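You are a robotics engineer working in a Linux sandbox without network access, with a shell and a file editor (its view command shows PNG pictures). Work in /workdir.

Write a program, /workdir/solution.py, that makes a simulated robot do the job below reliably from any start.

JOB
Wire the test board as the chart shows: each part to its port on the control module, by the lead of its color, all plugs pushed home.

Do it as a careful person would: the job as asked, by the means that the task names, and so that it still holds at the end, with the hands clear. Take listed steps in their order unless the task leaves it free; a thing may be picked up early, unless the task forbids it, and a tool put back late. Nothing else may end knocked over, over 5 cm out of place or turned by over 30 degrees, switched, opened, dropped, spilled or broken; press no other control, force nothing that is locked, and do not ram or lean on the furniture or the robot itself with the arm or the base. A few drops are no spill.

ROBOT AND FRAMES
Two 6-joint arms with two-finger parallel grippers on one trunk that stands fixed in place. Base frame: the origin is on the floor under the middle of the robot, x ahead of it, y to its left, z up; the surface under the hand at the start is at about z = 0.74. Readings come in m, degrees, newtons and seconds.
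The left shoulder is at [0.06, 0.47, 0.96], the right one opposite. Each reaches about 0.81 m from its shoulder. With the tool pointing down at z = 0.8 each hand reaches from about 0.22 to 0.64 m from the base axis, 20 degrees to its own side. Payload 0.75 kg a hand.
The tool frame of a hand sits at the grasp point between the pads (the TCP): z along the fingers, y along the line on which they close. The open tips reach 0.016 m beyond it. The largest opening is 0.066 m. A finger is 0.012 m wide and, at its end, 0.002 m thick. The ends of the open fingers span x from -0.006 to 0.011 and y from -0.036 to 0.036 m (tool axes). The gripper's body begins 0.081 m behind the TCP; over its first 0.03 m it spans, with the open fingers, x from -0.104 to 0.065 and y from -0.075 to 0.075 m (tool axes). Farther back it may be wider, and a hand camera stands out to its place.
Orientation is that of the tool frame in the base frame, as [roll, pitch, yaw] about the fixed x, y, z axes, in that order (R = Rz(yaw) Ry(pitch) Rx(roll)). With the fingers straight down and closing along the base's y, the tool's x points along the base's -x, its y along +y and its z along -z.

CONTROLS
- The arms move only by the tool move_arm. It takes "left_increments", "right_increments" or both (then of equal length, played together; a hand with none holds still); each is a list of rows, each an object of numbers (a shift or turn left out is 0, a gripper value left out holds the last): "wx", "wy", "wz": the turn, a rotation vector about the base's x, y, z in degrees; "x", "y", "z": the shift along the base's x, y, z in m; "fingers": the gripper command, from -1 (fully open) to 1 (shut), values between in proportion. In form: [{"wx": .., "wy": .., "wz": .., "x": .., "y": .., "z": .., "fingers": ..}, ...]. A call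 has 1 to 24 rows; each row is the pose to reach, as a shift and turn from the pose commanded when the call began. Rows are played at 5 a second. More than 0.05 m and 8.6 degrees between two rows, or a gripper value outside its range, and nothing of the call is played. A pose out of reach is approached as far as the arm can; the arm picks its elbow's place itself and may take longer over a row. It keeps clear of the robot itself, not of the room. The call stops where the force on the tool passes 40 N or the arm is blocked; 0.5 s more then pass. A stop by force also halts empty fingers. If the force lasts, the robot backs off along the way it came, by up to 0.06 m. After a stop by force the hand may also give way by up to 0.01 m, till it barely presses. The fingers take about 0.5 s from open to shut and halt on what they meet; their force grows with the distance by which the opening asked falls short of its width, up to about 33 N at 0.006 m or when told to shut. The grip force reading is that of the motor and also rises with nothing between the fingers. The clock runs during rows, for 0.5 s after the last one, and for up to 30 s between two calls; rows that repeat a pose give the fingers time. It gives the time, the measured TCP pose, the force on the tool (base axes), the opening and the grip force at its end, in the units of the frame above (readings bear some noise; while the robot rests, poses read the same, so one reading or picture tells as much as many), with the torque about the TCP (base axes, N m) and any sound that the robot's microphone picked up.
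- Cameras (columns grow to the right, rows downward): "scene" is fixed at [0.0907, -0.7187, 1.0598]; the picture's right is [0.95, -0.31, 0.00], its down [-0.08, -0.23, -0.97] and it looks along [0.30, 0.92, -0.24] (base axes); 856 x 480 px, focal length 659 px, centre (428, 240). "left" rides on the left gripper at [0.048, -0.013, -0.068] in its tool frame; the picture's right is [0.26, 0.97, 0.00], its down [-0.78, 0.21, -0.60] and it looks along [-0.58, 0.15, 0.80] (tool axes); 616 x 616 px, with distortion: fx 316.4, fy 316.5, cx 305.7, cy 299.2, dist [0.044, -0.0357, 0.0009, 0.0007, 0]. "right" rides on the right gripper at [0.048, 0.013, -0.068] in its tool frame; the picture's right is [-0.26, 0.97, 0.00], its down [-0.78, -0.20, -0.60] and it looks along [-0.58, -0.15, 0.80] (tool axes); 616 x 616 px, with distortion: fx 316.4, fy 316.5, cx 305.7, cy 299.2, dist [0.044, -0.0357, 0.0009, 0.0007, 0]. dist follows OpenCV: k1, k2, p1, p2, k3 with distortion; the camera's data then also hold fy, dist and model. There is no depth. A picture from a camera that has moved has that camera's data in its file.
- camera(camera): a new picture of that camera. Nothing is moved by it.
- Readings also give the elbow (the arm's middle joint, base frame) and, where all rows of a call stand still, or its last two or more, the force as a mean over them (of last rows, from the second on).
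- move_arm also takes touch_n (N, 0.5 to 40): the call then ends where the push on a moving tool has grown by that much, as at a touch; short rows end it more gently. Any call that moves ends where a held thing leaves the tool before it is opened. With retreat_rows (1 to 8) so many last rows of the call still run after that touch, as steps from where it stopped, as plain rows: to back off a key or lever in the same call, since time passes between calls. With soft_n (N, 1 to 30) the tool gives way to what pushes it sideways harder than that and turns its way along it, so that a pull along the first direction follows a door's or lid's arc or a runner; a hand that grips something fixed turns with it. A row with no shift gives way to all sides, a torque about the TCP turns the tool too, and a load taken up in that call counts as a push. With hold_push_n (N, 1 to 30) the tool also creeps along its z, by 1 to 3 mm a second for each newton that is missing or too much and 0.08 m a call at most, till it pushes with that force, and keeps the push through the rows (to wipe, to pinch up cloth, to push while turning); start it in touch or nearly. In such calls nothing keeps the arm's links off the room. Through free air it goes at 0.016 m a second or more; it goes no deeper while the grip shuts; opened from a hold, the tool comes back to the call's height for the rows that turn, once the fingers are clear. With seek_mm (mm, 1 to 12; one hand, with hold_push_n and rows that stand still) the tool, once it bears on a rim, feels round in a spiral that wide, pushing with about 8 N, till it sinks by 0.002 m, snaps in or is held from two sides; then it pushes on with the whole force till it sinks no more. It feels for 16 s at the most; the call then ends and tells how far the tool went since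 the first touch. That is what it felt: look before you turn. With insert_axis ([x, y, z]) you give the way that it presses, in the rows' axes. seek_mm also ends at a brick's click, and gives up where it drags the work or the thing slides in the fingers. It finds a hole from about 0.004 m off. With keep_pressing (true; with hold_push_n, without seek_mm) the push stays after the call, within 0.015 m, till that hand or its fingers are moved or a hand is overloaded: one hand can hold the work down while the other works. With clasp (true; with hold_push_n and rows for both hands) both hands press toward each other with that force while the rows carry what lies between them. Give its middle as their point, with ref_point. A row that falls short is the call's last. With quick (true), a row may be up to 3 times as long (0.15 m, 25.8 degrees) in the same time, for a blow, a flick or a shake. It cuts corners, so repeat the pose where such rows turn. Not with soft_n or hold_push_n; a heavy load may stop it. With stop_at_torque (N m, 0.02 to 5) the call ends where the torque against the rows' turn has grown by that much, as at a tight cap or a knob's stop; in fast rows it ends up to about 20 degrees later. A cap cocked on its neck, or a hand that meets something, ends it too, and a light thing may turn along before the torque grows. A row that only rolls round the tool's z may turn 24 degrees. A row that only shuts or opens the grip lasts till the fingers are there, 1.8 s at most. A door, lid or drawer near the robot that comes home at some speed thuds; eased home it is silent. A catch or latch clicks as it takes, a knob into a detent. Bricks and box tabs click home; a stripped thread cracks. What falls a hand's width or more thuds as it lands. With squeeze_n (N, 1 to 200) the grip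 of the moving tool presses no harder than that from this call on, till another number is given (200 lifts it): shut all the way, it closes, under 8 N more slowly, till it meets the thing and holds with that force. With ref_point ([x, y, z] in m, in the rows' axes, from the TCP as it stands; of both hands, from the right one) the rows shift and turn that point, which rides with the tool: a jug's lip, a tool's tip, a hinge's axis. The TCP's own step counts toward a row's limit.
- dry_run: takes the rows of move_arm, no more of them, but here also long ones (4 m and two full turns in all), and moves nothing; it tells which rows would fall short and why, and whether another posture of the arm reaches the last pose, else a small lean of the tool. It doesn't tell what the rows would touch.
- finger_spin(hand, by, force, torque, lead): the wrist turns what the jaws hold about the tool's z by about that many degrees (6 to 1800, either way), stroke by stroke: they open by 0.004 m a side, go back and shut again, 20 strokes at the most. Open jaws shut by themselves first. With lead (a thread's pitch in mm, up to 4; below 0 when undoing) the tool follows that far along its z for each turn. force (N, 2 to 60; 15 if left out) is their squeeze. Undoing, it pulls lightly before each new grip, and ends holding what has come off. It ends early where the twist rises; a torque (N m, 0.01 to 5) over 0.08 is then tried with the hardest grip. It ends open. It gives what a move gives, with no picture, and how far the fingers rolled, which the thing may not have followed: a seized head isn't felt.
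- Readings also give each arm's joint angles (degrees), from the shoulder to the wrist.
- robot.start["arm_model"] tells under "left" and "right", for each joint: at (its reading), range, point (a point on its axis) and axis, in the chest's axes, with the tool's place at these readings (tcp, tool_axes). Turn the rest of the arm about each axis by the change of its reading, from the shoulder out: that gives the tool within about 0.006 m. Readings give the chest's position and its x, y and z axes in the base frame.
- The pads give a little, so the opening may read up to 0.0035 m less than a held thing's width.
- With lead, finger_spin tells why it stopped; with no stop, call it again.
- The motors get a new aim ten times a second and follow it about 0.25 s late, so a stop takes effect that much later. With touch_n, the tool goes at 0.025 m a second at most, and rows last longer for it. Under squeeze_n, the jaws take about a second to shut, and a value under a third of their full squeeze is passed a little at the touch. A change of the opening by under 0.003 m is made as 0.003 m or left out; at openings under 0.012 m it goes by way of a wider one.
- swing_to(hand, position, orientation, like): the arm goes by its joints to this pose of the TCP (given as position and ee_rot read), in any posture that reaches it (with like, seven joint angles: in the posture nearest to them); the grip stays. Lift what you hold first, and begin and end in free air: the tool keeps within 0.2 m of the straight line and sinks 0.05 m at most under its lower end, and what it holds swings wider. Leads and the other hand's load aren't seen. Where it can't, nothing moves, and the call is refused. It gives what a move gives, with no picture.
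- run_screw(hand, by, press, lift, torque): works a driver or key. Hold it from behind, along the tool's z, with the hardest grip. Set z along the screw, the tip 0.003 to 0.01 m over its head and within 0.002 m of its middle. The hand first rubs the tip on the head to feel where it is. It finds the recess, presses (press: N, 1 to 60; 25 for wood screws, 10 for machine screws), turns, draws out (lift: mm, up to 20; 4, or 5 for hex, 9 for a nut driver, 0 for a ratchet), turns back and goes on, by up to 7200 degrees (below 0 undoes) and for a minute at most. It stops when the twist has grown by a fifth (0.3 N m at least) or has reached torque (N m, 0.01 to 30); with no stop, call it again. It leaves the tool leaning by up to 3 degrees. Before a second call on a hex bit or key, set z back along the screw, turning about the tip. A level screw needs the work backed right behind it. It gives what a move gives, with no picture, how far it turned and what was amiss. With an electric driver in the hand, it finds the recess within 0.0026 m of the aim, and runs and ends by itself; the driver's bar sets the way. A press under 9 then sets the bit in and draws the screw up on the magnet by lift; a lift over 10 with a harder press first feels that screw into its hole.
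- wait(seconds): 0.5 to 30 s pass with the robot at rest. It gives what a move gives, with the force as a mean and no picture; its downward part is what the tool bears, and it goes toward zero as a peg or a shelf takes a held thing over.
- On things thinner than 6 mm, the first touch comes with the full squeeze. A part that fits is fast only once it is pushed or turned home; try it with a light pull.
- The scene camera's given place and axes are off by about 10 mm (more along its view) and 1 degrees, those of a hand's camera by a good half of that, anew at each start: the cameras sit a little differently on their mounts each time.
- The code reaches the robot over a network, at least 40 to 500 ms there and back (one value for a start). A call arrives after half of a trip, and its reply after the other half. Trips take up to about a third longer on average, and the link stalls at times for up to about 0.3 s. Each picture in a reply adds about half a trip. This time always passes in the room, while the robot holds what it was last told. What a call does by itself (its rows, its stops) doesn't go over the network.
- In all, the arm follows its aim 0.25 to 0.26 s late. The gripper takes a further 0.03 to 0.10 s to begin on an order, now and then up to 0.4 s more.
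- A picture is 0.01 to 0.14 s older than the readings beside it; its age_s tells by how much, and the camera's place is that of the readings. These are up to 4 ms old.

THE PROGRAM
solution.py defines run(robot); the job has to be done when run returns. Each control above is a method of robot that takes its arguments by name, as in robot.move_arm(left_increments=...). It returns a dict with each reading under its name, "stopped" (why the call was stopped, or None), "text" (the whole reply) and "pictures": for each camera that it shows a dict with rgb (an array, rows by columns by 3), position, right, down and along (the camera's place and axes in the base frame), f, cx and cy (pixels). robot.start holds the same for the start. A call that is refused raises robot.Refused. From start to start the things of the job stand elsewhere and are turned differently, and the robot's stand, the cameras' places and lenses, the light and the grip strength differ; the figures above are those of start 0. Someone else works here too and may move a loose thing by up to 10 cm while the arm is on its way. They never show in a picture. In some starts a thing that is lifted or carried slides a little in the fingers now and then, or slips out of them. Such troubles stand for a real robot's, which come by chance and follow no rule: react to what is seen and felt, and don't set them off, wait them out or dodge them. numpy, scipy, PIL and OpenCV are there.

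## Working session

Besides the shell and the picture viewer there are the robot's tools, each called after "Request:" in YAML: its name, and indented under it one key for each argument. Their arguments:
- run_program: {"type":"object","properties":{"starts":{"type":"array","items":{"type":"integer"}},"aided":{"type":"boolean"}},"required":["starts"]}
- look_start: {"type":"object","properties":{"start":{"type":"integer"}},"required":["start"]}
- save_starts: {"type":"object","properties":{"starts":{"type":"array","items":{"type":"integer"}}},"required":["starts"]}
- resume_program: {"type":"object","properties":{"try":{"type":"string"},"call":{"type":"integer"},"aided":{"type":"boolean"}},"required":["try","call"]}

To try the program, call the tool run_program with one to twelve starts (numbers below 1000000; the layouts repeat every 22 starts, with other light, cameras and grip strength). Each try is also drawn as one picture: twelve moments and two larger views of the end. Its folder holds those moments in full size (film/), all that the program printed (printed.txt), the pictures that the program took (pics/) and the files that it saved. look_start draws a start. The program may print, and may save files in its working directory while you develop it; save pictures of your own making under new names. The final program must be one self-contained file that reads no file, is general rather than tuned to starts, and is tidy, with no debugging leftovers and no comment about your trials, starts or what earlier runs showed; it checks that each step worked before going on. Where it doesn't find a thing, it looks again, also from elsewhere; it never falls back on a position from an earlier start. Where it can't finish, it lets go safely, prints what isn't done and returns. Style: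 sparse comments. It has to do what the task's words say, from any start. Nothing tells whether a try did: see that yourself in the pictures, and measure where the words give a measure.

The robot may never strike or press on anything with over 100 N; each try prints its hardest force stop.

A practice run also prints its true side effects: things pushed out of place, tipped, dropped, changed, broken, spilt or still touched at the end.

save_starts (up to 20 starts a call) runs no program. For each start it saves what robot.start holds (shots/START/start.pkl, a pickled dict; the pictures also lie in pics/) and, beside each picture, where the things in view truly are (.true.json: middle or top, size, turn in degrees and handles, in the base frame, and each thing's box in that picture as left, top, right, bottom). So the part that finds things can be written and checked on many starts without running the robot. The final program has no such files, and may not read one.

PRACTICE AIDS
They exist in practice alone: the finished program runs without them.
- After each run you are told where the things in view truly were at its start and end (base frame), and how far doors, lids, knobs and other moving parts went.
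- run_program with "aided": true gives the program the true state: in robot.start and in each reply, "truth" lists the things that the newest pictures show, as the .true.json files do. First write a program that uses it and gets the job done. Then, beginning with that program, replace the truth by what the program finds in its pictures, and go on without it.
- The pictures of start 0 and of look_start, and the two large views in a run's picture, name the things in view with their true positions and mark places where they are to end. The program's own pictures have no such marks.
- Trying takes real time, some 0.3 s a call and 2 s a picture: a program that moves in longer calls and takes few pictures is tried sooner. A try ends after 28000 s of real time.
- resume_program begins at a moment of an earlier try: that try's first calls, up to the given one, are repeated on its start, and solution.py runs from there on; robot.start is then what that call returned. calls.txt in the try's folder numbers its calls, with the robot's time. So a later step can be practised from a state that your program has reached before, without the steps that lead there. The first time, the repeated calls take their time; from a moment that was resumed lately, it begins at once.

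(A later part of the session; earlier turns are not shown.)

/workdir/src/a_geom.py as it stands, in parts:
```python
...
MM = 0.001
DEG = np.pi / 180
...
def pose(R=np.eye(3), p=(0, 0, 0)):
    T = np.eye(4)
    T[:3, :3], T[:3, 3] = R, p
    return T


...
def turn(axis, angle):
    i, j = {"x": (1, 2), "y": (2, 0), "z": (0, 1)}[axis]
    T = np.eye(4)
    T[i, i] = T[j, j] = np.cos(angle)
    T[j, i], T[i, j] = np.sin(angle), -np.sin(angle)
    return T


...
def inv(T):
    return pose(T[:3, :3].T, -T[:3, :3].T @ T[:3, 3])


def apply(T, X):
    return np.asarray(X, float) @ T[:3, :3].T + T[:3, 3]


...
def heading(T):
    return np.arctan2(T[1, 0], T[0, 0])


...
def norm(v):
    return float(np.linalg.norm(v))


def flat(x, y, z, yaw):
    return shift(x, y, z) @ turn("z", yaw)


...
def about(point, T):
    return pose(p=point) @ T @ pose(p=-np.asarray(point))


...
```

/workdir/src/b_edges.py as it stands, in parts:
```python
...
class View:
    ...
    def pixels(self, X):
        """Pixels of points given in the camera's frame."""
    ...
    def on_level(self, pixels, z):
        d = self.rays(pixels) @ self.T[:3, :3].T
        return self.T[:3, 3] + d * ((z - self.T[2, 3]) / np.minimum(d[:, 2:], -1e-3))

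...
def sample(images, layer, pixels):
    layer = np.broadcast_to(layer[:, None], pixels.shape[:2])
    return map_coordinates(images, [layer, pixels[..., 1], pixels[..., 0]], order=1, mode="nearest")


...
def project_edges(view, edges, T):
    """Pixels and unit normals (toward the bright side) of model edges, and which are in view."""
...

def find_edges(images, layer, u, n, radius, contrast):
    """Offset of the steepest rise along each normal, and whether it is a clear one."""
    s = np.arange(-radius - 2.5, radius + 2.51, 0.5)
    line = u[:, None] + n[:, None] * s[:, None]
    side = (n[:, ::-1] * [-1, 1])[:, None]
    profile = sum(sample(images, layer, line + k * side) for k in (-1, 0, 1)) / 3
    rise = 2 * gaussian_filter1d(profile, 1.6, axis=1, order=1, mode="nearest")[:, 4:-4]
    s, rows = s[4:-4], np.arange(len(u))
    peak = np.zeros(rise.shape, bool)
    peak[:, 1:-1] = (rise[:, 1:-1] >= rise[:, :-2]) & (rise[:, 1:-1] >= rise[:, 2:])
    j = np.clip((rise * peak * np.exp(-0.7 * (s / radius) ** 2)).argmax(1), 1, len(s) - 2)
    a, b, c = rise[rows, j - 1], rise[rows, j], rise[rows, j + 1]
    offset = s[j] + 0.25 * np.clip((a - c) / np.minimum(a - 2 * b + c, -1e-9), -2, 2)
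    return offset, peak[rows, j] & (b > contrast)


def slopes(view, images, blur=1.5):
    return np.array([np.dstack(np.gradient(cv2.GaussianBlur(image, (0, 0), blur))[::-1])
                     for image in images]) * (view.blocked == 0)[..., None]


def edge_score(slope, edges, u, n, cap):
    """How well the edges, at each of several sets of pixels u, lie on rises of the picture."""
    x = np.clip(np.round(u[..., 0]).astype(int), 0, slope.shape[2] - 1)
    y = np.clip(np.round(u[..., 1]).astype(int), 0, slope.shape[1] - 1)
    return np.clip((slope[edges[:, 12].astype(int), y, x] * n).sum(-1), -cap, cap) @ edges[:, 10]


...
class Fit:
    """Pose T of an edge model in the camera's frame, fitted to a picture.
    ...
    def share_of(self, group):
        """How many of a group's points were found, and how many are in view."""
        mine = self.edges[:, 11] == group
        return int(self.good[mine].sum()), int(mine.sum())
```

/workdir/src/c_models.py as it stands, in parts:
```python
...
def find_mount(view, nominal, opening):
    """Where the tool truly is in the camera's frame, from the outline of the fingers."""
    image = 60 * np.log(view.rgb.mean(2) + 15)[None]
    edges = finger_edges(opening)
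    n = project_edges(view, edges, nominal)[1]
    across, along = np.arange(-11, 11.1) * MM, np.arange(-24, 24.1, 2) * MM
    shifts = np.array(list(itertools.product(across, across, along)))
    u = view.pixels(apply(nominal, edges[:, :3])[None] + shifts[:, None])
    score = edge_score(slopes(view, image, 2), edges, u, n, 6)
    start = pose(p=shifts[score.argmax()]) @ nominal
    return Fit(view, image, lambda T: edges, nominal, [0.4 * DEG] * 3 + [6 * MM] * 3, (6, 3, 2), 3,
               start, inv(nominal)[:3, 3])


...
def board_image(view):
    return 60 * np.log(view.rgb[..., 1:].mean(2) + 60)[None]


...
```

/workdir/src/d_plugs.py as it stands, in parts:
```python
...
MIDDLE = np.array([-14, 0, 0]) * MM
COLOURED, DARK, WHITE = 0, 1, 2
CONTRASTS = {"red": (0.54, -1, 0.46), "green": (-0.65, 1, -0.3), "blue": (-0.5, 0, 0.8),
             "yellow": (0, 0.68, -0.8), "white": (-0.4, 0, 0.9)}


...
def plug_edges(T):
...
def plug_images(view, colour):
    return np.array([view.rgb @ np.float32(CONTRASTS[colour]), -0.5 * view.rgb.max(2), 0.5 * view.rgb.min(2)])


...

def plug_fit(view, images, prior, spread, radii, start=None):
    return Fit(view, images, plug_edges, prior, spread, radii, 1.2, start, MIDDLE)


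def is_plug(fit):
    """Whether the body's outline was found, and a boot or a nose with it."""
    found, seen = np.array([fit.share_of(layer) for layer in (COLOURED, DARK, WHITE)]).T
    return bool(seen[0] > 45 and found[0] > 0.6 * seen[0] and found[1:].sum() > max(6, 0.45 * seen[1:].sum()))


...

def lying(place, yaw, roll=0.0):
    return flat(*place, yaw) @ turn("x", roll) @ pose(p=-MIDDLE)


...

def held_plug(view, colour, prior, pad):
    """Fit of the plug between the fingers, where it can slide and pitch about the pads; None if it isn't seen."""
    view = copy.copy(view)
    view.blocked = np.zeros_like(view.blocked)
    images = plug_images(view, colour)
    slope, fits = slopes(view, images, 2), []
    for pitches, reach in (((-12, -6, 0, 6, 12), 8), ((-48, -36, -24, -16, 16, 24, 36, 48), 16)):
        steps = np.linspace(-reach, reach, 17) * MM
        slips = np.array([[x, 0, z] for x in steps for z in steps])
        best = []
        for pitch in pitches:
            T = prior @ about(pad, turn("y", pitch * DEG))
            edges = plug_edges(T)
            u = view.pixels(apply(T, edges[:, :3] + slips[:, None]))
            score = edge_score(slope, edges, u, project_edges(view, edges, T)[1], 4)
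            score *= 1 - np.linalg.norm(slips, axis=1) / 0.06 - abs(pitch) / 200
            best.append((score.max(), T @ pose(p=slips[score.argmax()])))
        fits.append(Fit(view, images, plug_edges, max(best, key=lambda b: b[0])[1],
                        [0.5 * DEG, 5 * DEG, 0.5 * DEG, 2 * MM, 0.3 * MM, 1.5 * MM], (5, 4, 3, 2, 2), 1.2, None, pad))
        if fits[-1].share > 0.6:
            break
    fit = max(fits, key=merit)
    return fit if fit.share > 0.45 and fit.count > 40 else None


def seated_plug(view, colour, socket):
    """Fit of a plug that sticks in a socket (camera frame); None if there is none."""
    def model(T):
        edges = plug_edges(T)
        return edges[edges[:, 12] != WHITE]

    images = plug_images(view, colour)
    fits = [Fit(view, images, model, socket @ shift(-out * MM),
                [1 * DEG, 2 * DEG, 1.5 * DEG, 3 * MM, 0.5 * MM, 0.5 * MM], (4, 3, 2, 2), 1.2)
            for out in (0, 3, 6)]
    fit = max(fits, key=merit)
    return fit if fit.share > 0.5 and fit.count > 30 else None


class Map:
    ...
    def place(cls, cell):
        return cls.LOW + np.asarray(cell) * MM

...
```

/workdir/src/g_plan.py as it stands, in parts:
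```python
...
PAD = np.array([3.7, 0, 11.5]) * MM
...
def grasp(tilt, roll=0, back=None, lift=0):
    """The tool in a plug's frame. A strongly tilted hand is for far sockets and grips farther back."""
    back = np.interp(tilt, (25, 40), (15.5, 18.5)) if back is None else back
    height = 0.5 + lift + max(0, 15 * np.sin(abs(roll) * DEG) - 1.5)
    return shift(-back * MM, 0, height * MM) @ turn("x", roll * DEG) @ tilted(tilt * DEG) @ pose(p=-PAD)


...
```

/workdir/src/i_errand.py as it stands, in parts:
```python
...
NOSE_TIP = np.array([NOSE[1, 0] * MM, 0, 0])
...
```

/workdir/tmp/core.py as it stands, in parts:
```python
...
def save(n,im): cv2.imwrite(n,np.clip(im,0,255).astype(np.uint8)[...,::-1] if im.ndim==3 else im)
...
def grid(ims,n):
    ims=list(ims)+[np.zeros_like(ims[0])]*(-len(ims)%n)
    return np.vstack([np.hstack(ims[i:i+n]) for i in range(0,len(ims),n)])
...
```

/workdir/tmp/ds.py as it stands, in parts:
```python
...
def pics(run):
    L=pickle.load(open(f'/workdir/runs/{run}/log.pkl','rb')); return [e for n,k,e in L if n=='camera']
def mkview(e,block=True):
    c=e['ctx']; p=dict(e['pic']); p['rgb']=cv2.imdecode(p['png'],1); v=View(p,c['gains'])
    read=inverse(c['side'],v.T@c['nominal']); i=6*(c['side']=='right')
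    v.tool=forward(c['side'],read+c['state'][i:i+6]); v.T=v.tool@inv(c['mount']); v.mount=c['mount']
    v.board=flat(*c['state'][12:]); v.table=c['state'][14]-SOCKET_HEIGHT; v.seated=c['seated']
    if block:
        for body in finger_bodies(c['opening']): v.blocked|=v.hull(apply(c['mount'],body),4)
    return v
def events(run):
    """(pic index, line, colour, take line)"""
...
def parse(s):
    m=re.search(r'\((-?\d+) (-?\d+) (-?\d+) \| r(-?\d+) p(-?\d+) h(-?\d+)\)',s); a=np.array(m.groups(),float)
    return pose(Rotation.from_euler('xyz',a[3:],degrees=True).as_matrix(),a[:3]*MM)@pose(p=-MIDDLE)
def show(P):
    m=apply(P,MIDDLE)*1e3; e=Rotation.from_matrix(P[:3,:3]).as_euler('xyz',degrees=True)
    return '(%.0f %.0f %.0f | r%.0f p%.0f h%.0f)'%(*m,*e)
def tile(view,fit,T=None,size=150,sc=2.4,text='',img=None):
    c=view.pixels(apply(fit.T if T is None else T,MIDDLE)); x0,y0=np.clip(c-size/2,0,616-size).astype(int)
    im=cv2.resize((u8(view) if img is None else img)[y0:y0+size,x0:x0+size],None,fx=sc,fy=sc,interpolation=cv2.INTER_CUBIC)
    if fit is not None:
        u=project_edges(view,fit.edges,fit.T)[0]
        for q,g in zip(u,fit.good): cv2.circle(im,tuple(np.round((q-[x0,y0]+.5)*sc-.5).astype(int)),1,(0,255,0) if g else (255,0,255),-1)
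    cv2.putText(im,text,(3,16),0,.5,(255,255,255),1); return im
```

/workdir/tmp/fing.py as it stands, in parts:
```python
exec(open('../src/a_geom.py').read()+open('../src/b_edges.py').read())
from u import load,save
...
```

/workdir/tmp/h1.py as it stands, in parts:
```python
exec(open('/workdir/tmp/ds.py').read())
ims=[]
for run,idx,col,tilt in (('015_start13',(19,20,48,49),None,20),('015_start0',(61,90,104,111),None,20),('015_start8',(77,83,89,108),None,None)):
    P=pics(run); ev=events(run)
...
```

View /workdir/tmp/v.png

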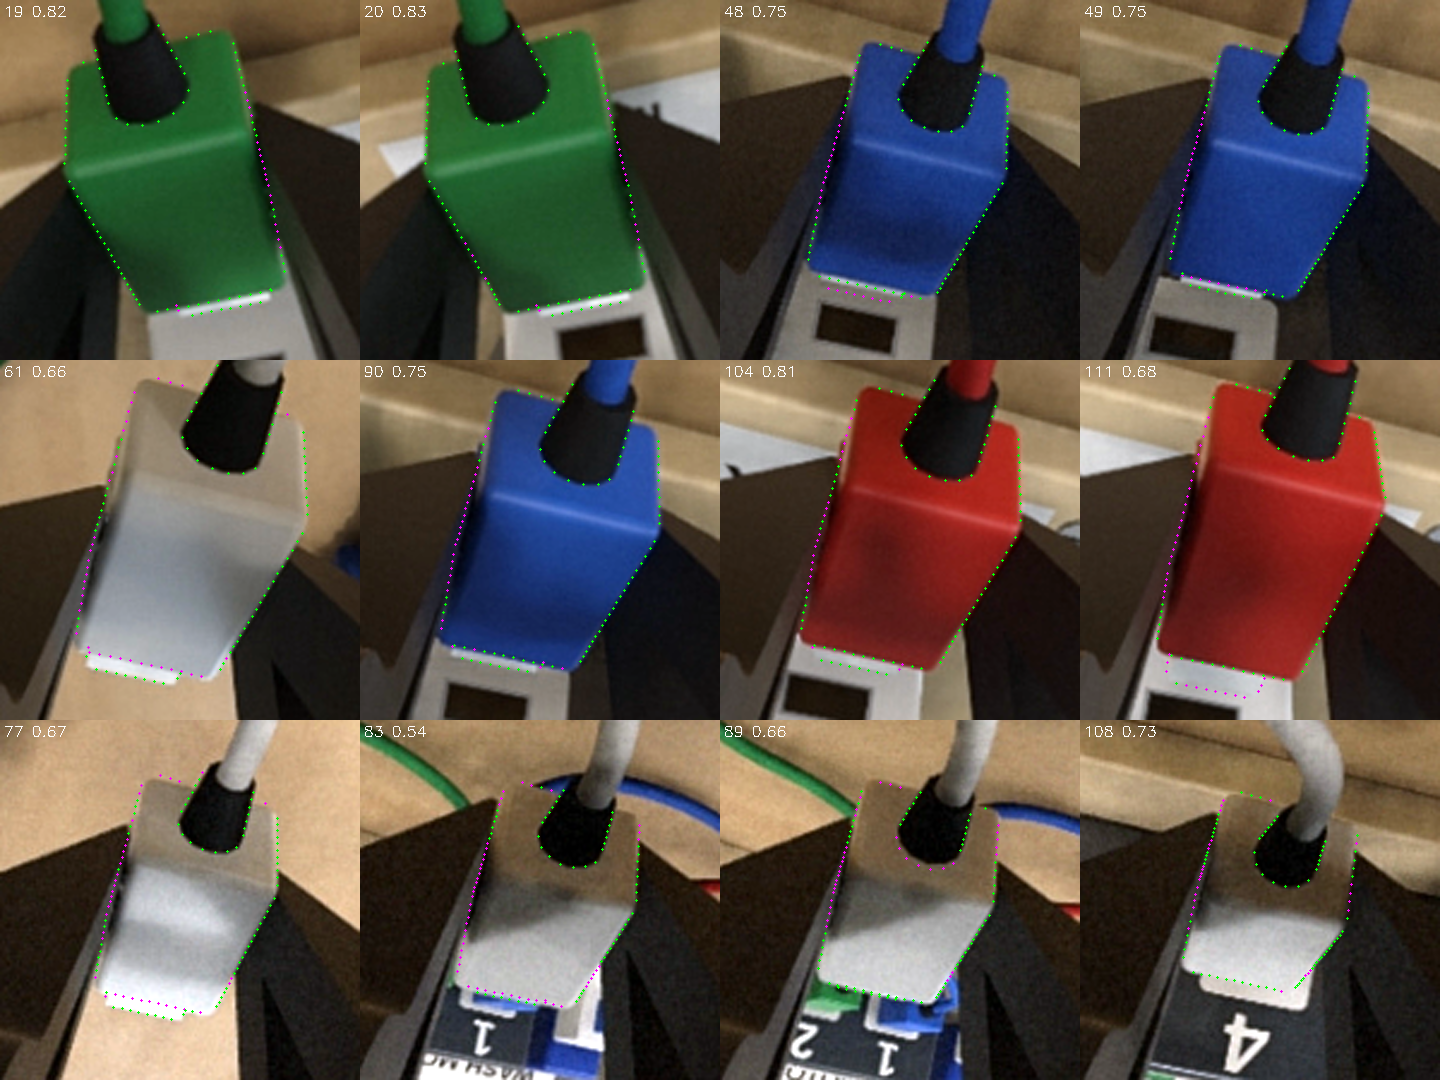

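```bash
cd /workdir; python3 - <<'E'
import re
s=open('src/b_edges.py').read()
s=s.replace('''def find_edges(images, layer, u, n, radius, contrast):
    """Offset of the steepest rise along each normal, and whether it is a clear one."""
    s = np.arange(-radius - 2.5, radius + 2.51, 0.5)
    line = u[:, None] + n[:, None] * s[:, None]
    side = (n[:, ::-1] * [-1, 1])[:, None]
    profile = sum(sample(images, layer, line + k * side) for k in (-1, 0, 1)) / 3
    rise = 2 * gaussian_filter1d(profile, 1.6, axis=1, order=1, mode="nearest")[:, 4:-4]
''','''def find_edges(images, layer, u, n, radius, contrast):
    """Offset of the steepest rise along each normal, and whether it is a clear one.

    A layer of `images` holds one or more images; the one that rises most counts.
    """
    s = np.arange(-radius - 2.5, radius + 2.51, 0.5)
    line = u[:, None] + n[:, None] * s[:, None]
    side = (n[:, ::-1] * [-1, 1])[:, None]
    profiles = [sum(sample(each, layer, line + k * side) for k in (-1, 0, 1)) / 3 for each in images]
    rise = 2 * gaussian_filter1d(profiles, 1.6, axis=2, order=1, mode="nearest").max(0)[:, 4:-4]
''')
s=s.replace('''    return np.array([np.dstack(np.gradient(cv2.GaussianBlur(image, (0, 0), blur))[::-1])
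                     for image in images]) * (view.blocked == 0)[..., None]''','''    return np.array([np.dstack(np.gradient(cv2.GaussianBlur(image, (0, 0), blur))[::-1])
                     for image in images[0]]) * (view.blocked == 0)[..., None]''')
open('src/b_edges.py','w').write(s)
s=open('src/c_models.py').read()
s=s.replace("image = 60 * np.log(view.rgb.mean(2) + 15)[None]","image = 60 * np.log(view.rgb.mean(2) + 15)[None, None]")
s=s.replace("return 60 * np.log(view.rgb[..., 1:].mean(2) + 60)[None]","return 60 * np.log(view.rgb[..., 1:].mean(2) + 60)[None, None]")
open('src/c_models.py','w').write(s)
s=open('src/d_plugs.py').read()
s=s.replace('''    return np.array([view.rgb @ np.float32(CONTRASTS[colour]), -0.5 * view.rgb.max(2), 0.5 * view.rgb.min(2)])
''','''    """Images in which the body, the boot and the nose stand out. A white body may also be lighter or darker."""
    bodies = [view.rgb @ np.float32(CONTRASTS[colour])]
    bodies += [s * 0.25 * view.rgb.mean(2) for s in (1, -1) if colour == "white"]
    return np.array([[body, -0.5 * view.rgb.max(2), 0.5 * view.rgb.min(2)] for body in bodies])
''')
open('src/d_plugs.py','w').write(s)
E
cat > tmp/h2.py <<'E'
exec(open('/workdir/tmp/ds.py').read())
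import sys
def held2(view,colour,prior,pad,nw):
    view=copy.copy(view); view.blocked=np.zeros_like(view.blocked)
    def model(T):
        E=plug_edges(T); eye=inv(T)[:3,3]
        E[E[:,12]==WHITE,10]=nw
        hid=(E[:,12]==COLOURED)&(E[:,1]*np.sign(eye[1])>0.007)&(E[:,2]<0)&(np.abs(E[:,3])>.5)
        return E[~hid&(E[:,10]>0)]
    def fit_from(T): return Fit(view,images,model,T,[0.5*DEG,5*DEG,0.5*DEG,2*MM,0.3*MM,1.5*MM],(4,3,2,2),1.2,None,pad)
    images=plug_images(view,colour); slope=slopes(view,images,1.5); fits=[fit_from(prior)]
    for pitches,reach in ((np.arange(-12,13,4),6),(np.arange(-56,57,8),14)):
        steps=np.linspace(-reach,reach,19)*MM; slips=np.array([[x,0,z] for x in steps for z in steps]); best=[]
        for pitch in pitches:
            T=prior@about(pad,turn('y',pitch*DEG)); edges=model(T)
            u=view.pixels(apply(T,edges[:,:3]+slips[:,None]))
            score=edge_score(slope,edges,u,project_edges(view,edges,T)[1],4)
            best.append((score.max(),T@pose(p=slips[score.argmax()])))
        fits+=[fit_from(T) for _,T in sorted(best,key=lambda b:-b[0])[:3]]
        if max(f.share for f in fits)>0.78: break
    return max(fits,key=lambda f:f.share*min(1,f.count/50))
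nw=float(sys.argv[1]); D=[]; S=[]; ims=[]; t0=time.time(); n=0
for run in ('015_start13','015_start0','015_start8'):
    P=pics(run); held=None; last=None
    for i,l,take in events(run):
        if l.startswith('take'): held=inv(grasp(int(take.split(')')[1].split()[1]))); last=None
        if l.startswith('retilt'): last=None
        if l.startswith('press'): last=None
        if not l.startswith('in hand'): continue
        col=take.split()[1]; v=mkview(P[i],False); f=held2(v,col,v.mount@held,apply(inv(held),PAD),nw); n+=1
        held=inv(v.mount)@f.T; S.append((f.share,col=='white'))
        if f.share<0.62: ims.append(tile(v,f,text=f'{run[9:]}/{i} {f.share:.2f}',sc=1.6))
        if last is not None and 'locate' in P[i]['ctx']['caller'] and lastloc:
            d=(apply(inv(last)@held,NOSE_TIP)-NOSE_TIP)/MM; D.append(d)
            if abs(d).max()>0.9: print(run,i,col,d,round(f.share,2))
        last=held; lastloc='locate' in P[i]['ctx']['caller']
D=np.array(D); S=np.array(S); print(len(D),'rms',np.sqrt((D**2).mean(0)),'med',np.median(abs(D),0),'share',np.percentile(S[S[:,1]==0,0],[0,5,50]),np.percentile(S[S[:,1]==1,0],[0,5,50]),(time.time()-t0)/n)
if ims: save('tmp/v.png',grid(ims[:24],6))
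E
python3 tmp/h2.py 0 & python3 tmp/h2.py 0.3 > tmp/o2.txt; wait; echo; cat tmp/o2.txt
```

```text
69 rms [0.16 0.09 0.15] med [0.09 0.05 0.07] share [0.51 0.75 0.89] [0.45 0.73 0.89] 0.31483285268147787

015_start0 44 white [-0.36 -0.06 -1.43] 0.79
69 rms [0.19 0.09 0.24] med [0.1  0.05 0.08] share [0.51 0.74 0.87] [0.5  0.78 0.87] 0.30478519015842015
```

View /workdir/tmp/v.png

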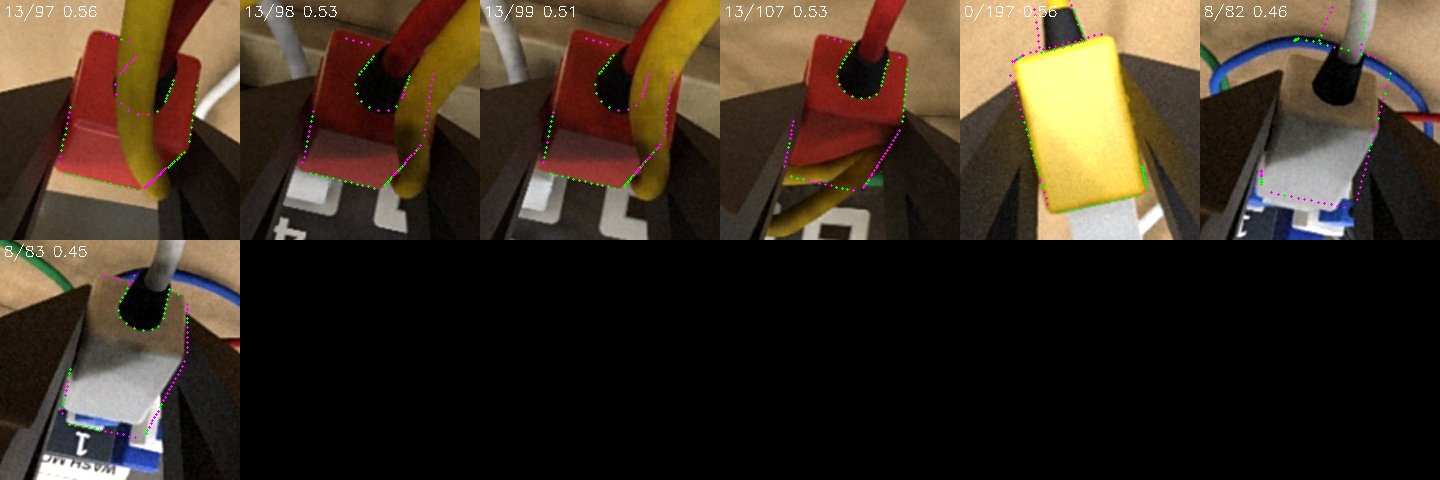

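```bash
cd /workdir; python3 - <<'E'
s=open('src/b_edges.py').read()
s=s.replace('''    return np.array([np.dstack(np.gradient(cv2.GaussianBlur(image, (0, 0), blur))[::-1])
                     for image in images[0]]) * (view.blocked == 0)[..., None]''','''    return np.array([[np.dstack(np.gradient(cv2.GaussianBlur(image, (0, 0), blur))[::-1]) for image in each]
                     for each in images]) * (view.blocked == 0)[..., None]''')
s=s.replace('''    x = np.clip(np.round(u[..., 0]).astype(int), 0, slope.shape[2] - 1)
    y = np.clip(np.round(u[..., 1]).astype(int), 0, slope.shape[1] - 1)
    return np.clip((slope[edges[:, 12].astype(int), y, x] * n).sum(-1), -cap, cap) @ edges[:, 10]''','''    x = np.clip(np.round(u[..., 0]).astype(int), 0, slope.shape[3] - 1)
    y = np.clip(np.round(u[..., 1]).astype(int), 0, slope.shape[2] - 1)
    return np.clip((slope[:, edges[:, 12].astype(int), y, x] * n).sum(-1).max(0), -cap, cap) @ edges[:, 10]''')
s=s.replace("    A layer of `images` holds one or more images; the one that rises most counts.","    `images` holds one or more sets of layers; the set that rises most counts.")
open('src/b_edges.py','w').write(s)
s=open('src/d_plugs.py').read()
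s=s.replace('''    bodies = [view.rgb @ np.float32(CONTRASTS[colour])]
    bodies += [s * 0.25 * view.rgb.mean(2) for s in (1, -1) if colour == "white"]
''','''    if colour == "white":
        bodies = [0.9 * view.rgb.min(2) - 0.4 * view.rgb.max(2), 0.25 * view.rgb.mean(2), -0.25 * view.rgb.mean(2)]
    else:
        bodies = [view.rgb @ np.float32(CONTRASTS[colour])]
''')
s=s.replace('''CONTRASTS = {"red": (0.54, -1, 0.46), "green": (-0.65, 1, -0.3), "blue": (-0.5, 0, 0.8),
             "yellow": (0, 0.68, -0.8), "white": (-0.4, 0, 0.9)}''','''CONTRASTS = {"red": (0.54, -1, 0.46), "green": (-0.65, 1, -0.3), "blue": (-0.5, 0, 0.8), "yellow": (0, 0.68, -0.8)}''')
a=s.index('def held_plug'); b=s.index('def seated_plug')
s=s[:a]+'''def held_edges(T):
    """The edges of a plug in the fingers: not its nose, nor the one that the nearer finger hides."""
    E = plug_edges(T)
    hidden = (E[:, 1] * np.sign(inv(T)[1, 3]) > 0.007) & (E[:, 2] < 0) & (np.abs(E[:, 3]) > 0.5)
    return E[~hidden & (E[:, 12] != WHITE)]


def held_plug(view, colour, prior, pad):
    """Fit of the plug between the fingers, where it can slide and pitch about the pads."""
    def fit_from(T):
        return Fit(view, images, held_edges, T, [0.5 * DEG, 5 * DEG, 0.5 * DEG, 2 * MM, 0.3 * MM, 1.5 * MM],
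                   (4, 3, 2, 2), 1.2, None, pad)

    view = copy.copy(view)
    view.blocked = np.zeros_like(view.blocked)
    images = plug_images(view, colour)
    slope, fits = slopes(view, images), [fit_from(prior)]
    for pitches, reach in ((range(-12, 13, 4), 6), (range(-56, 57, 7), 14)):
        steps = np.linspace(-reach, reach, 19) * MM
        slips = np.array([[x, 0, z] for x in steps for z in steps])
        best = []
        for pitch in pitches:
            T = prior @ about(pad, turn("y", pitch * DEG))
            edges = held_edges(T)
            u = view.pixels(apply(T, edges[:, :3] + slips[:, None]))
            score = edge_score(slope, edges, u, project_edges(view, edges, T)[1], 4)
            best.append((score.max(), T @ pose(p=slips[score.argmax()])))
        fits += [fit_from(T) for _, T in sorted(best, key=lambda b: -b[0])[:3]]
        if max(fit.share for fit in fits) > 0.78:
            break
    return max(fits, key=lambda fit: fit.share * min(fit.count, 50))


'''+s[b:]
a=s.index('def lying'); b=s.index('def held_edges')
s=s[:a]+'''def lying(place, yaw, roll=0.0, pitch=0.0):
    return flat(*place, yaw) @ turn("y", pitch) @ turn("x", roll) @ pose(p=-MIDDLE)


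def plug_at(view, images, slope, place, headings, radius, roll, pitch, give):
    """Fit of a plug that lies with its middle near a place, with one of these headings."""
    best, to_camera = [], inv(view.T)
    scale = view.focal[0] / apply(to_camera, place)[2]
    steps = np.linspace(-radius, radius, 2 * min(10, int(radius * scale / 1.5) + 1) + 1) * scale
    shifts = np.array(list(itertools.product(steps, steps)))
    middle = view.pixels(apply(to_camera, place))
    for yaw in headings:
        T = to_camera @ lying(place, yaw, roll, pitch)
        edges = plug_edges(T)
        u, n, _ = project_edges(view, edges, T)
        score = edge_score(slope, edges, u + shifts[:, None], n, 4)
        best.append((score.max(), yaw, shifts[score.argmax()]))
    _, yaw, offset = max(best, key=lambda b: b[0])
    prior = to_camera @ lying(view.on_level([middle + offset], place[2])[0], yaw, roll, pitch)
    reach = float(np.clip(2 * MM * scale, 2.5, 8))
    spread = np.array([2 * give * DEG, 2 * give * DEG, 10 * DEG, 5 * MM, 5 * MM, min(5, 2.5 * give) * MM])
    spread = spread[[0, 2, 1, 3, 5, 4]] if abs(roll) > 45 * DEG else spread
    return Fit(view, images, plug_edges, prior, spread, (reach, 0.7 * reach, max(2, 0.5 * reach), 2), 1.2, None, MIDDLE)


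def plug_near(view, images, slope, place, table, headings, radius):
    """The best fit near a place: flat on the table, on its side, or propped up on something."""
    def worth(fit):
        return fit.share * min(fit.count, 60) * (1 + 0.2 * is_plug(fit)) * (1 + 0.08 * (fit in fits[:2]))

    pixel = view.pixels(apply(inv(view.T), place))
    fits = []
    for height, roll, pitch in POSTURES:
        middle = view.on_level([pixel], table + height * MM)[0]
        fits.append(plug_at(view, images, slope, middle, headings, radius, roll * DEG, pitch * DEG, 1 if height < 10 else 4))
        if len(fits) in (2, 6) and any(fit.share > 0.82 and is_plug(fit) for fit in fits):
            break
    return max(fits, key=worth)


'''+s[b:]
s=s.replace('''def plug_fit(view, images, prior, spread, radii, start=None):
    return Fit(view, images, plug_edges, prior, spread, radii, 1.2, start, MIDDLE)


''','')
s=s.replace('''COLOURED, DARK, WHITE = 0, 1, 2
''','''COLOURED, DARK, WHITE = 0, 1, 2
POSTURES = ((8, 0, 0), (9, 90, 0), (14, 0, 0), (13, 0, 15), (13, 0, -15), (14, 90, 0), (22, 0, 0), (19, 0, 30),
            (19, 0, -30), (14, 90, 15), (14, 90, -15), (13, 30, 0), (13, -30, 0), (13, 60, 0), (13, -60, 0))
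''')
open('src/d_plugs.py','w').write(s)
E
cat > tmp/h3.py <<'E'
exec(open('/workdir/tmp/ds.py').read())
import sys
ims=[]; R=[]; t0=time.time()
for run in sys.argv[1:]:
    P=pics(run); plug=None
    for i,l,take in events(run):
        if l.startswith('take'): plug=parse(l)
        if not l.startswith('refit'): continue
        col=take.split()[1]; v=mkview(P[i]); images=plug_images(v,col)
        f=plug_near(v,images,slopes(v,images),apply(plug,MIDDLE),v.table,heading(plug)+np.arange(-18,19,6)*DEG,0.012)
        W=v.T@f.T; tr=[t for t in P[i].get('truth',[]) if t['name']==col+' plug']
        t=min(tr,key=lambda t:norm(np.array(t['centre'][:2])-apply(W,MIDDLE)[:2])) if tr else None
        R.append((f.share,is_plug(f)))
        if f.share<0.8 or not is_plug(f) or (t and t.get('tilt',0)>5):
            print(run[4:],i,col,round(f.share,2),is_plug(f),[f.share_of(k) for k in range(3)],show(W),'h%.0f'%((apply(W,MIDDLE)[2]-v.table)*1e3),t and (t['centre'][2],t.get('tilt')))
            ims.append(tile(v,f,text=f'{run[9:]}/{i} {f.share:.2f} {is_plug(f)}',sc=1.6))
        if is_plug(f): plug=W
R=np.array(R); print(len(R),R.mean(0),(time.time()-t0)/len(R))
save('tmp/v.png',grid(ims[:36],6))
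E
python3 tmp/h3.py 015_start0 015_start13 | cut -c1-150
```

```text
start0 16 green 0.99 True [(81, 81), (20, 21), (18, 18)] (424 -81 742 | r-0 p0 h-84) h6 (0.748, 90)
start0 17 green 0.92 True [(72, 81), (21, 21), (16, 16)] (425 -81 742 | r-0 p0 h-84) h7 (0.748, 90)
start0 24 green 0.87 True [(66, 81), (21, 21), (17, 18)] (392 254 742 | r1 p-1 h87) h6 (0.748, 90)
start0 25 green 0.79 True [(60, 80), (18, 21), (13, 14)] (392 254 742 | r0 p-0 h87) h7 (0.748, 90)
start0 27 green 0.88 True [(73, 81), (15, 21), (11, 11)] (393 253 742 | r-0 p0 h87) h7 (0.748, 90)
start0 28 green 0.85 True [(66, 80), (19, 21), (10, 11)] (393 253 742 | r0 p0 h87) h7 (0.748, 90)
start0 31 green 0.92 True [(78, 81), (15, 21), (11, 11)] (413 152 741 | r1 p0 h47) h5 (0.748, 90)
start0 32 green 0.81 True [(71, 80), (17, 21), (1, 9)] (413 152 741 | r1 p-0 h47) h6 (0.748, 90)
start0 39 white 0.96 True [(78, 82), (21, 21), (15, 16)] (382 -160 743 | r-1 p1 h-78) h7 (0.748, 90)
start0 40 white 0.85 True [(64, 81), (21, 21), (13, 13)] (383 -160 743 | r0 p1 h-78) h7 (0.748, 90)
start0 59 white 0.91 True [(75, 81), (19, 21), (13, 16)] (398 170 742 | r-0 p0 h73) h7 (0.748, 90)
start0 60 white 0.9 True [(74, 80), (19, 21), (11, 15)] (398 170 742 | r0 p0 h73) h7 (0.748, 90)
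start0 63 white 0.92 True [(77, 80), (21, 21), (2, 8)] (407 96 746 | r-0 p19 h50) h10 (0.751, 70)
start0 66 white 0.98 True [(81, 81), (21, 21), (15, 17)] (407 96 745 | r-1 p20 h51) h10 (0.751, 70)
start0 67 white 0.96 True [(76, 80), (21, 21), (13, 14)] (407 97 746 | r-0 p20 h51) h11 (0.751, 70)
start0 75 blue 0.8 True [(60, 81), (20, 21), (16, 18)] (364 233 743 | r1 p-0 h81) h8 (0.748, 90)
start0 76 blue 0.78 True [(59, 80), (20, 21), (11, 14)] (364 233 743 | r0 p-0 h81) h7 (0.748, 90)
start0 86 blue 0.98 True [(80, 81), (21, 21), (17, 18)] (322 -44 739 | r-1 p1 h-88) h4 (0.748, 90)
start0 87 blue 0.89 True [(70, 81), (21, 21), (12, 14)] (323 -44 740 | r-1 p1 h-88) h4 (0.748, 90)
start0 92 blue 0.88 True [(68, 81), (21, 21), (10, 11)] (409 194 741 | r-1 p1 h-1) h6 (0.748, 90)
start0 93 blue 0.92 True [(71, 79), (21, 21), (0, 0)] (409 194 742 | r-0 p0 h-1) h7 (0.748, 90)
start0 100 red 0.91 True [(71, 81), (21, 21), (16, 17)] (323 393 744 | r0 p-1 h88) h8 (0.748, 90)
start0 101 red 0.9 True [(69, 80), (20, 21), (14, 14)] (323 393 744 | r0 p-0 h88) h9 (0.748, 90)
start0 106 red 0.93 True [(73, 81), (21, 21), (19, 19)] (413 303 741 | r1 p1 h2) h6 (0.748, 90)
start0 107 red 0.89 True [(70, 81), (21, 21), (14, 16)] (413 303 742 | r-1 p1 h1) h7 (0.748, 90)
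start0 114 red 0.94 True [(76, 82), (21, 21), (18, 19)] (300 46 740 | r0 p1 h-91) h5 (0.748, 90)
start0 115 red 0.93 True [(73, 80), (21, 21), (13, 14)] (299 46 740 | r-1 p1 h-91) h5 (0.748, 90)
start0 122 yellow 0.92 True [(72, 80), (20, 21), (11, 11)] (215 -168 742 | r-0 p0 h-89) h7 (0.748, 90)
start0 123 yellow 0.89 True [(67, 78), (21, 21), (0, 0)] (215 -168 743 | r0 p-0 h-89) h8 (0.748, 90)
start0 125 yellow 0.89 True [(78, 88), (18, 21), (14, 14)] (214 -167 742 | r-1 p-0 h-88) h7 (0.748, 90)
start0 126 yellow 0.93 True [(60, 66), (21, 21), (19, 20)] (215 -168 745 | r0 p-0 h-88) h10 (0.748, 90)
start0 128 yellow 0.85 True [(65, 80), (20, 21), (15, 16)] (214 -167 742 | r-1 p0 h-89) h7 (0.748, 90)
start0 129 yellow 0.91 True [(76, 78), (21, 21), (1, 9)] (214 -168 743 | r-1 p-0 h-88) h8 (0.748, 90)
start0 131 yellow 0.89 True [(54, 57), (19, 21), (0, 4)] (215 -167 744 | r91 p-0 h-90) h9 (0.748, 90)
start0 132 yellow 0.95 True [(79, 80), (21, 21), (18, 23)] (216 -168 745 | r-0 p1 h-89) h10 (0.748, 90)
start0 139 yellow 0.93 True [(82, 82), (13, 21), (18, 18)] (314 -138 747 | r-1 p-26 h-68) h12 (0.756, 118)
start0 141 yellow 0.91 True [(80, 88), (8, 10), (32, 34)] (315 -138 750 | r-0 p-26 h-69) h15 (0.756, 118)
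start0 143 yellow 0.94 True [(81, 81), (14, 21), (19, 19)] (314 -139 747 | r-1 p-26 h-68) h12 (0.756, 118)
start0 145 yellow 0.93 True [(88, 88), (21, 21), (14, 23)] (313 -137 749 | r0 p-21 h-69) h13 (0.756, 118)
start0 146 yellow 0.88 True [(76, 88), (21, 21), (18, 21)] (314 -139 748 | r-1 p-27 h-69) h13 (0.756, 118)
start0 154 yellow 0.92 True [(84, 88), (16, 21), (22, 23)] (341 -124 747 | r-0 p-28 h-43) h12 (0.756, 118)
start0 155 yellow 0.9 True [(76, 88), (21, 21), (20, 21)] (341 -124 748 | r-1 p-26 h-44) h13 (0.756, 118)
start0 162 yellow 0.93 True [(65, 66), (3, 3), (13, 18)] (194 274 744 | r-0 p-1 h103) h9 (0.748, 90)
start0 163 yellow 0.9 True [(77, 81), (18, 21), (11, 16)] (194 274 744 | r0 p-1 h103) h9 (0.748, 90)
start0 165 yellow 0.89 False [(36, 36), (0, 0), (11, 17)] (194 275 743 | r-0 p-1 h104) h8 (0.748, 90)
start0 167 yellow 0.9 True [(80, 82), (18, 21), (13, 21)] (193 274 744 | r1 p-2 h103) h9 (0.748, 90)
start0 168 yellow 0.88 True [(65, 65), (17, 21), (7, 15)] (193 274 745 | r0 p-1 h103) h9 (0.748, 90)
start0 170 yellow 0.89 True [(45, 46), (0, 0), (12, 18)] (192 275 743 | r-0 p-1 h102) h8 (0.748, 90)
start0 171 yellow 0.89 True [(46, 47), (0, 0), (12, 18)] (192 275 743 | r-0 p-1 h102) h8 (0.748, 90)
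start0 173 yellow 0.88 False [(34, 34), (0, 0), (11, 17)] (192 275 744 | r0 p-1 h102) h8 (0.748, 90)
start0 175 yellow 0.87 True [(54, 58), (0, 0), (13, 19)] (192 276 743 | r-0 p-1 h102) h8 (0.748, 90)
start0 176 yellow 0.89 True [(70, 70), (18, 21), (2, 10)] (192 275 744 | r0 p-1 h102) h9 (0.748, 90)
start0 183 yellow 1.0 True [(82, 82), (21, 21), (18, 18)] (322 -98 747 | r-0 p-27 h-47) h12 (0.756, 118)
start0 185 yellow 0.92 True [(88, 88), (21, 21), (14, 24)] (322 -96 749 | r-0 p-24 h-48) h13 (0.756, 118)
start0 186 yellow 0.98 True [(85, 88), (21, 21), (22, 22)] (323 -97 749 | r-1 p-28 h-48) h13 (0.756, 118)
start0 191 yellow 0.91 True [(71, 82), (21, 21), (19, 19)] (330 -79 746 | r-0 p-26 h-18) h11 (0.756, 118)
start0 193 yellow 0.98 True [(80, 82), (21, 21), (20, 20)] (330 -79 747 | r-1 p-26 h-18) h11 (0.756, 118)
start0 195 yellow 0.9 True [(88, 88), (7, 13), (26, 34)] (329 -78 749 | r3 p-20 h-19) h14 (0.756, 118)
start0 196 yellow 0.94 True [(88, 88), (12, 12), (26, 34)] (330 -78 749 | r0 p-24 h-19) h14 (0.756, 118)
start0 207 yellow 1.0 True [(78, 78), (21, 21), (20, 20)] (352 -22 746 | r115 p1 h28) h10 (0.752, 90)
start0 208 yellow 0.98 True [(77, 77), (21, 21), (17, 19)] (353 -22 745 | r-64 p0 h28) h10 (0.752, 90)
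start0 218 yellow 0.85 True [(77, 88), (21, 21), (14, 23)] (353 -132 746 | r100 p-1 h37) h10 (0.75, 90)
start0 219 yellow 0.92 True [(80, 88), (20, 21), (19, 21)] (353 -132 746 | r100 p1 h37) h10 (0.75, 90)
start0 229 yellow 0.9 True [(77, 88), (21, 21), (20, 22)] (325 -147 746 | r102 p1 h38) h10 (0.751, 90)
start0 230 yellow 0.84 True [(77, 88), (21, 21), (12, 22)] (325 -147 746 | r102 p-1 h38) h11 (0.751, 90)
start0 239 yellow 0.85 True [(71, 88), (21, 21), (20, 23)] (288 -182 746 | r95 p-0 h24) h11 (0.75, 90)
start0 240 yellow 0.85 True [(73, 88), (21, 21), (16, 21)] (288 -182 746 | r97 p0 h24) h11 (0.75, 90)
start0 242 yellow 0.99 True [(81, 82), (21, 21), (21, 21)] (204 194 744 | r-0 p-1 h80) h9 (0.748, 90)
start0 243 yellow 0.99 True [(64, 64), (21, 21), (18, 19)] (203 194 744 | r0 p-1 h80) h9 (0.748, 90)
start0 250 yellow 0.92 True [(74, 81), (19, 21), (16, 16)] (292 165 742 | r1 p-0 h71) h7 (0.748, 90)
start0 251 yellow 0.88 True [(69, 80), (19, 21), (12, 13)] (292 164 743 | r-1 p0 h71) h8 (0.748, 90)
start13 16 green 0.96 True [(77, 81), (21, 21), (14, 15)] (374 -265 742 | r-1 p-0 h-99) h7 (0.748, 90)
start13 17 green 0.88 True [(67, 80), (21, 21), (12, 13)] (375 -265 742 | r-1 p-1 h-99) h7 (0.748, 90)
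start13 24 green 0.96 True [(77, 81), (20, 21), (16, 16)] (430 132 739 | r1 p-0 h70) h5 (0.748, 90)
start13 25 green 0.93 True [(74, 81), (21, 21), (13, 14)] (430 131 740 | r1 p0 h70) h5 (0.748, 90)
start13 32 blue 0.87 True [(67, 81), (20, 21), (16, 16)] (321 221 743 | r0 p-0 h99) h9 (0.748, 90)
start13 33 blue 0.81 True [(60, 81), (21, 21), (13, 14)] (321 221 743 | r1 p0 h99) h8 (0.748, 90)
start13 40 blue 0.91 True [(71, 81), (21, 21), (15, 16)] (366 -160 742 | r1 p-0 h-80) h7 (0.748, 90)
start13 41 blue 0.86 True [(65, 80), (21, 21), (12, 13)] (366 -160 742 | r0 p-0 h-80) h7 (0.748, 90)
start13 44 blue 0.99 True [(81, 81), (21, 21), (16, 17)] (341 -26 739 | r-0 p1 h-68) h5 (0.748, 90)
start13 45 blue 0.9 True [(69, 80), (21, 21), (13, 13)] (341 -25 740 | r-1 p1 h-68) h5 (0.748, 90)
start13 52 white 0.86 True [(65, 81), (21, 21), (16, 16)] (302 -145 743 | r-1 p0 h-86) h9 (0.748, 90)
start13 53 white 0.81 True [(59, 80), (21, 21), (11, 12)] (303 -145 743 | r1 p0 h-85) h8 (0.748, 90)
start13 62 white 0.82 True [(61, 80), (21, 21), (9, 10)] (281 43 743 | r2 p0 h97) h8 (0.748, 90)
start13 63 white 0.72 True [(51, 79), (21, 21), (0, 0)] (281 43 743 | r1 p-1 h97) h8 (0.748, 90)
start13 71 yellow 0.92 True [(71, 81), (21, 21), (16, 16)] (260 -284 744 | r-0 p-0 h-96) h9 (0.748, 90)
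start13 72 yellow 0.91 True [(71, 80), (21, 21), (12, 13)] (260 -285 744 | r-1 p-1 h-96) h9 (0.748, 90)
start13 79 yellow 0.97 True [(78, 80), (20, 21), (11, 11)] (298 120 742 | r1 p0 h90) h8 (0.748, 90)
start13 80 yellow 0.87 True [(74, 80), (21, 21), (0, 8)] (298 119 742 | r1 p-0 h90) h8 (0.748, 90)
start13 87 red 0.97 True [(80, 81), (19, 21), (16, 16)] (218 181 743 | r-0 p-1 h111) h8 (0.748, 90)
start13 88 red 0.97 True [(79, 79), (18, 21), (13, 13)] (218 181 743 | r-0 p-0 h111) h8 (0.748, 90)
start13 95 red 0.83 True [(68, 80), (15, 21), (10, 11)] (320 -80 739 | r-0 p1 h-96) h4 (0.748, 90)
start13 96 red 0.71 True [(58, 80), (19, 21), (1, 9)] (320 -81 739 | r-1 p1 h-97) h4 (0.748, 90)
start13 101 red 0.98 True [(66, 66), (3, 3), (16, 18)] (386 53 741 | r-0 p1 h-15) h6 (0.748, 90)
start13 102 red 0.73 True [(58, 80), (21, 21), (3, 11)] (387 53 742 | r-0 p0 h-15) h7 (0.748, 90)
start13 105 red 0.79 True [(62, 80), (21, 21), (7, 13)] (382 47 741 | r-0 p0 h-23) h6 (0.748, 90)
start13 106 red 0.82 True [(67, 80), (21, 21), (3, 10)] (382 47 741 | r-0 p0 h-24) h6 (0.748, 90)
start13 109 red 0.75 True [(51, 80), (21, 21), (13, 13)] (339 6 741 | r-1 p1 h-41) h6 (0.748, 90)
start13 111 red 0.64 False [(48, 82), (18, 21), (13, 21)] (340 5 742 | r0 p1 h-41) h7 (0.748, 90)
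start13 113 red 0.74 True [(52, 80), (21, 21), (10, 11)] (339 6 741 | r-1 p2 h-41) h6 (0.748, 90)
start13 114 red 0.78 True [(58, 80), (21, 21), (0, 0)] (340 6 741 | r-1 p1 h-41) h6 (0.748, 90)
101 [0.89 0.97] 0.5335734929188644
```

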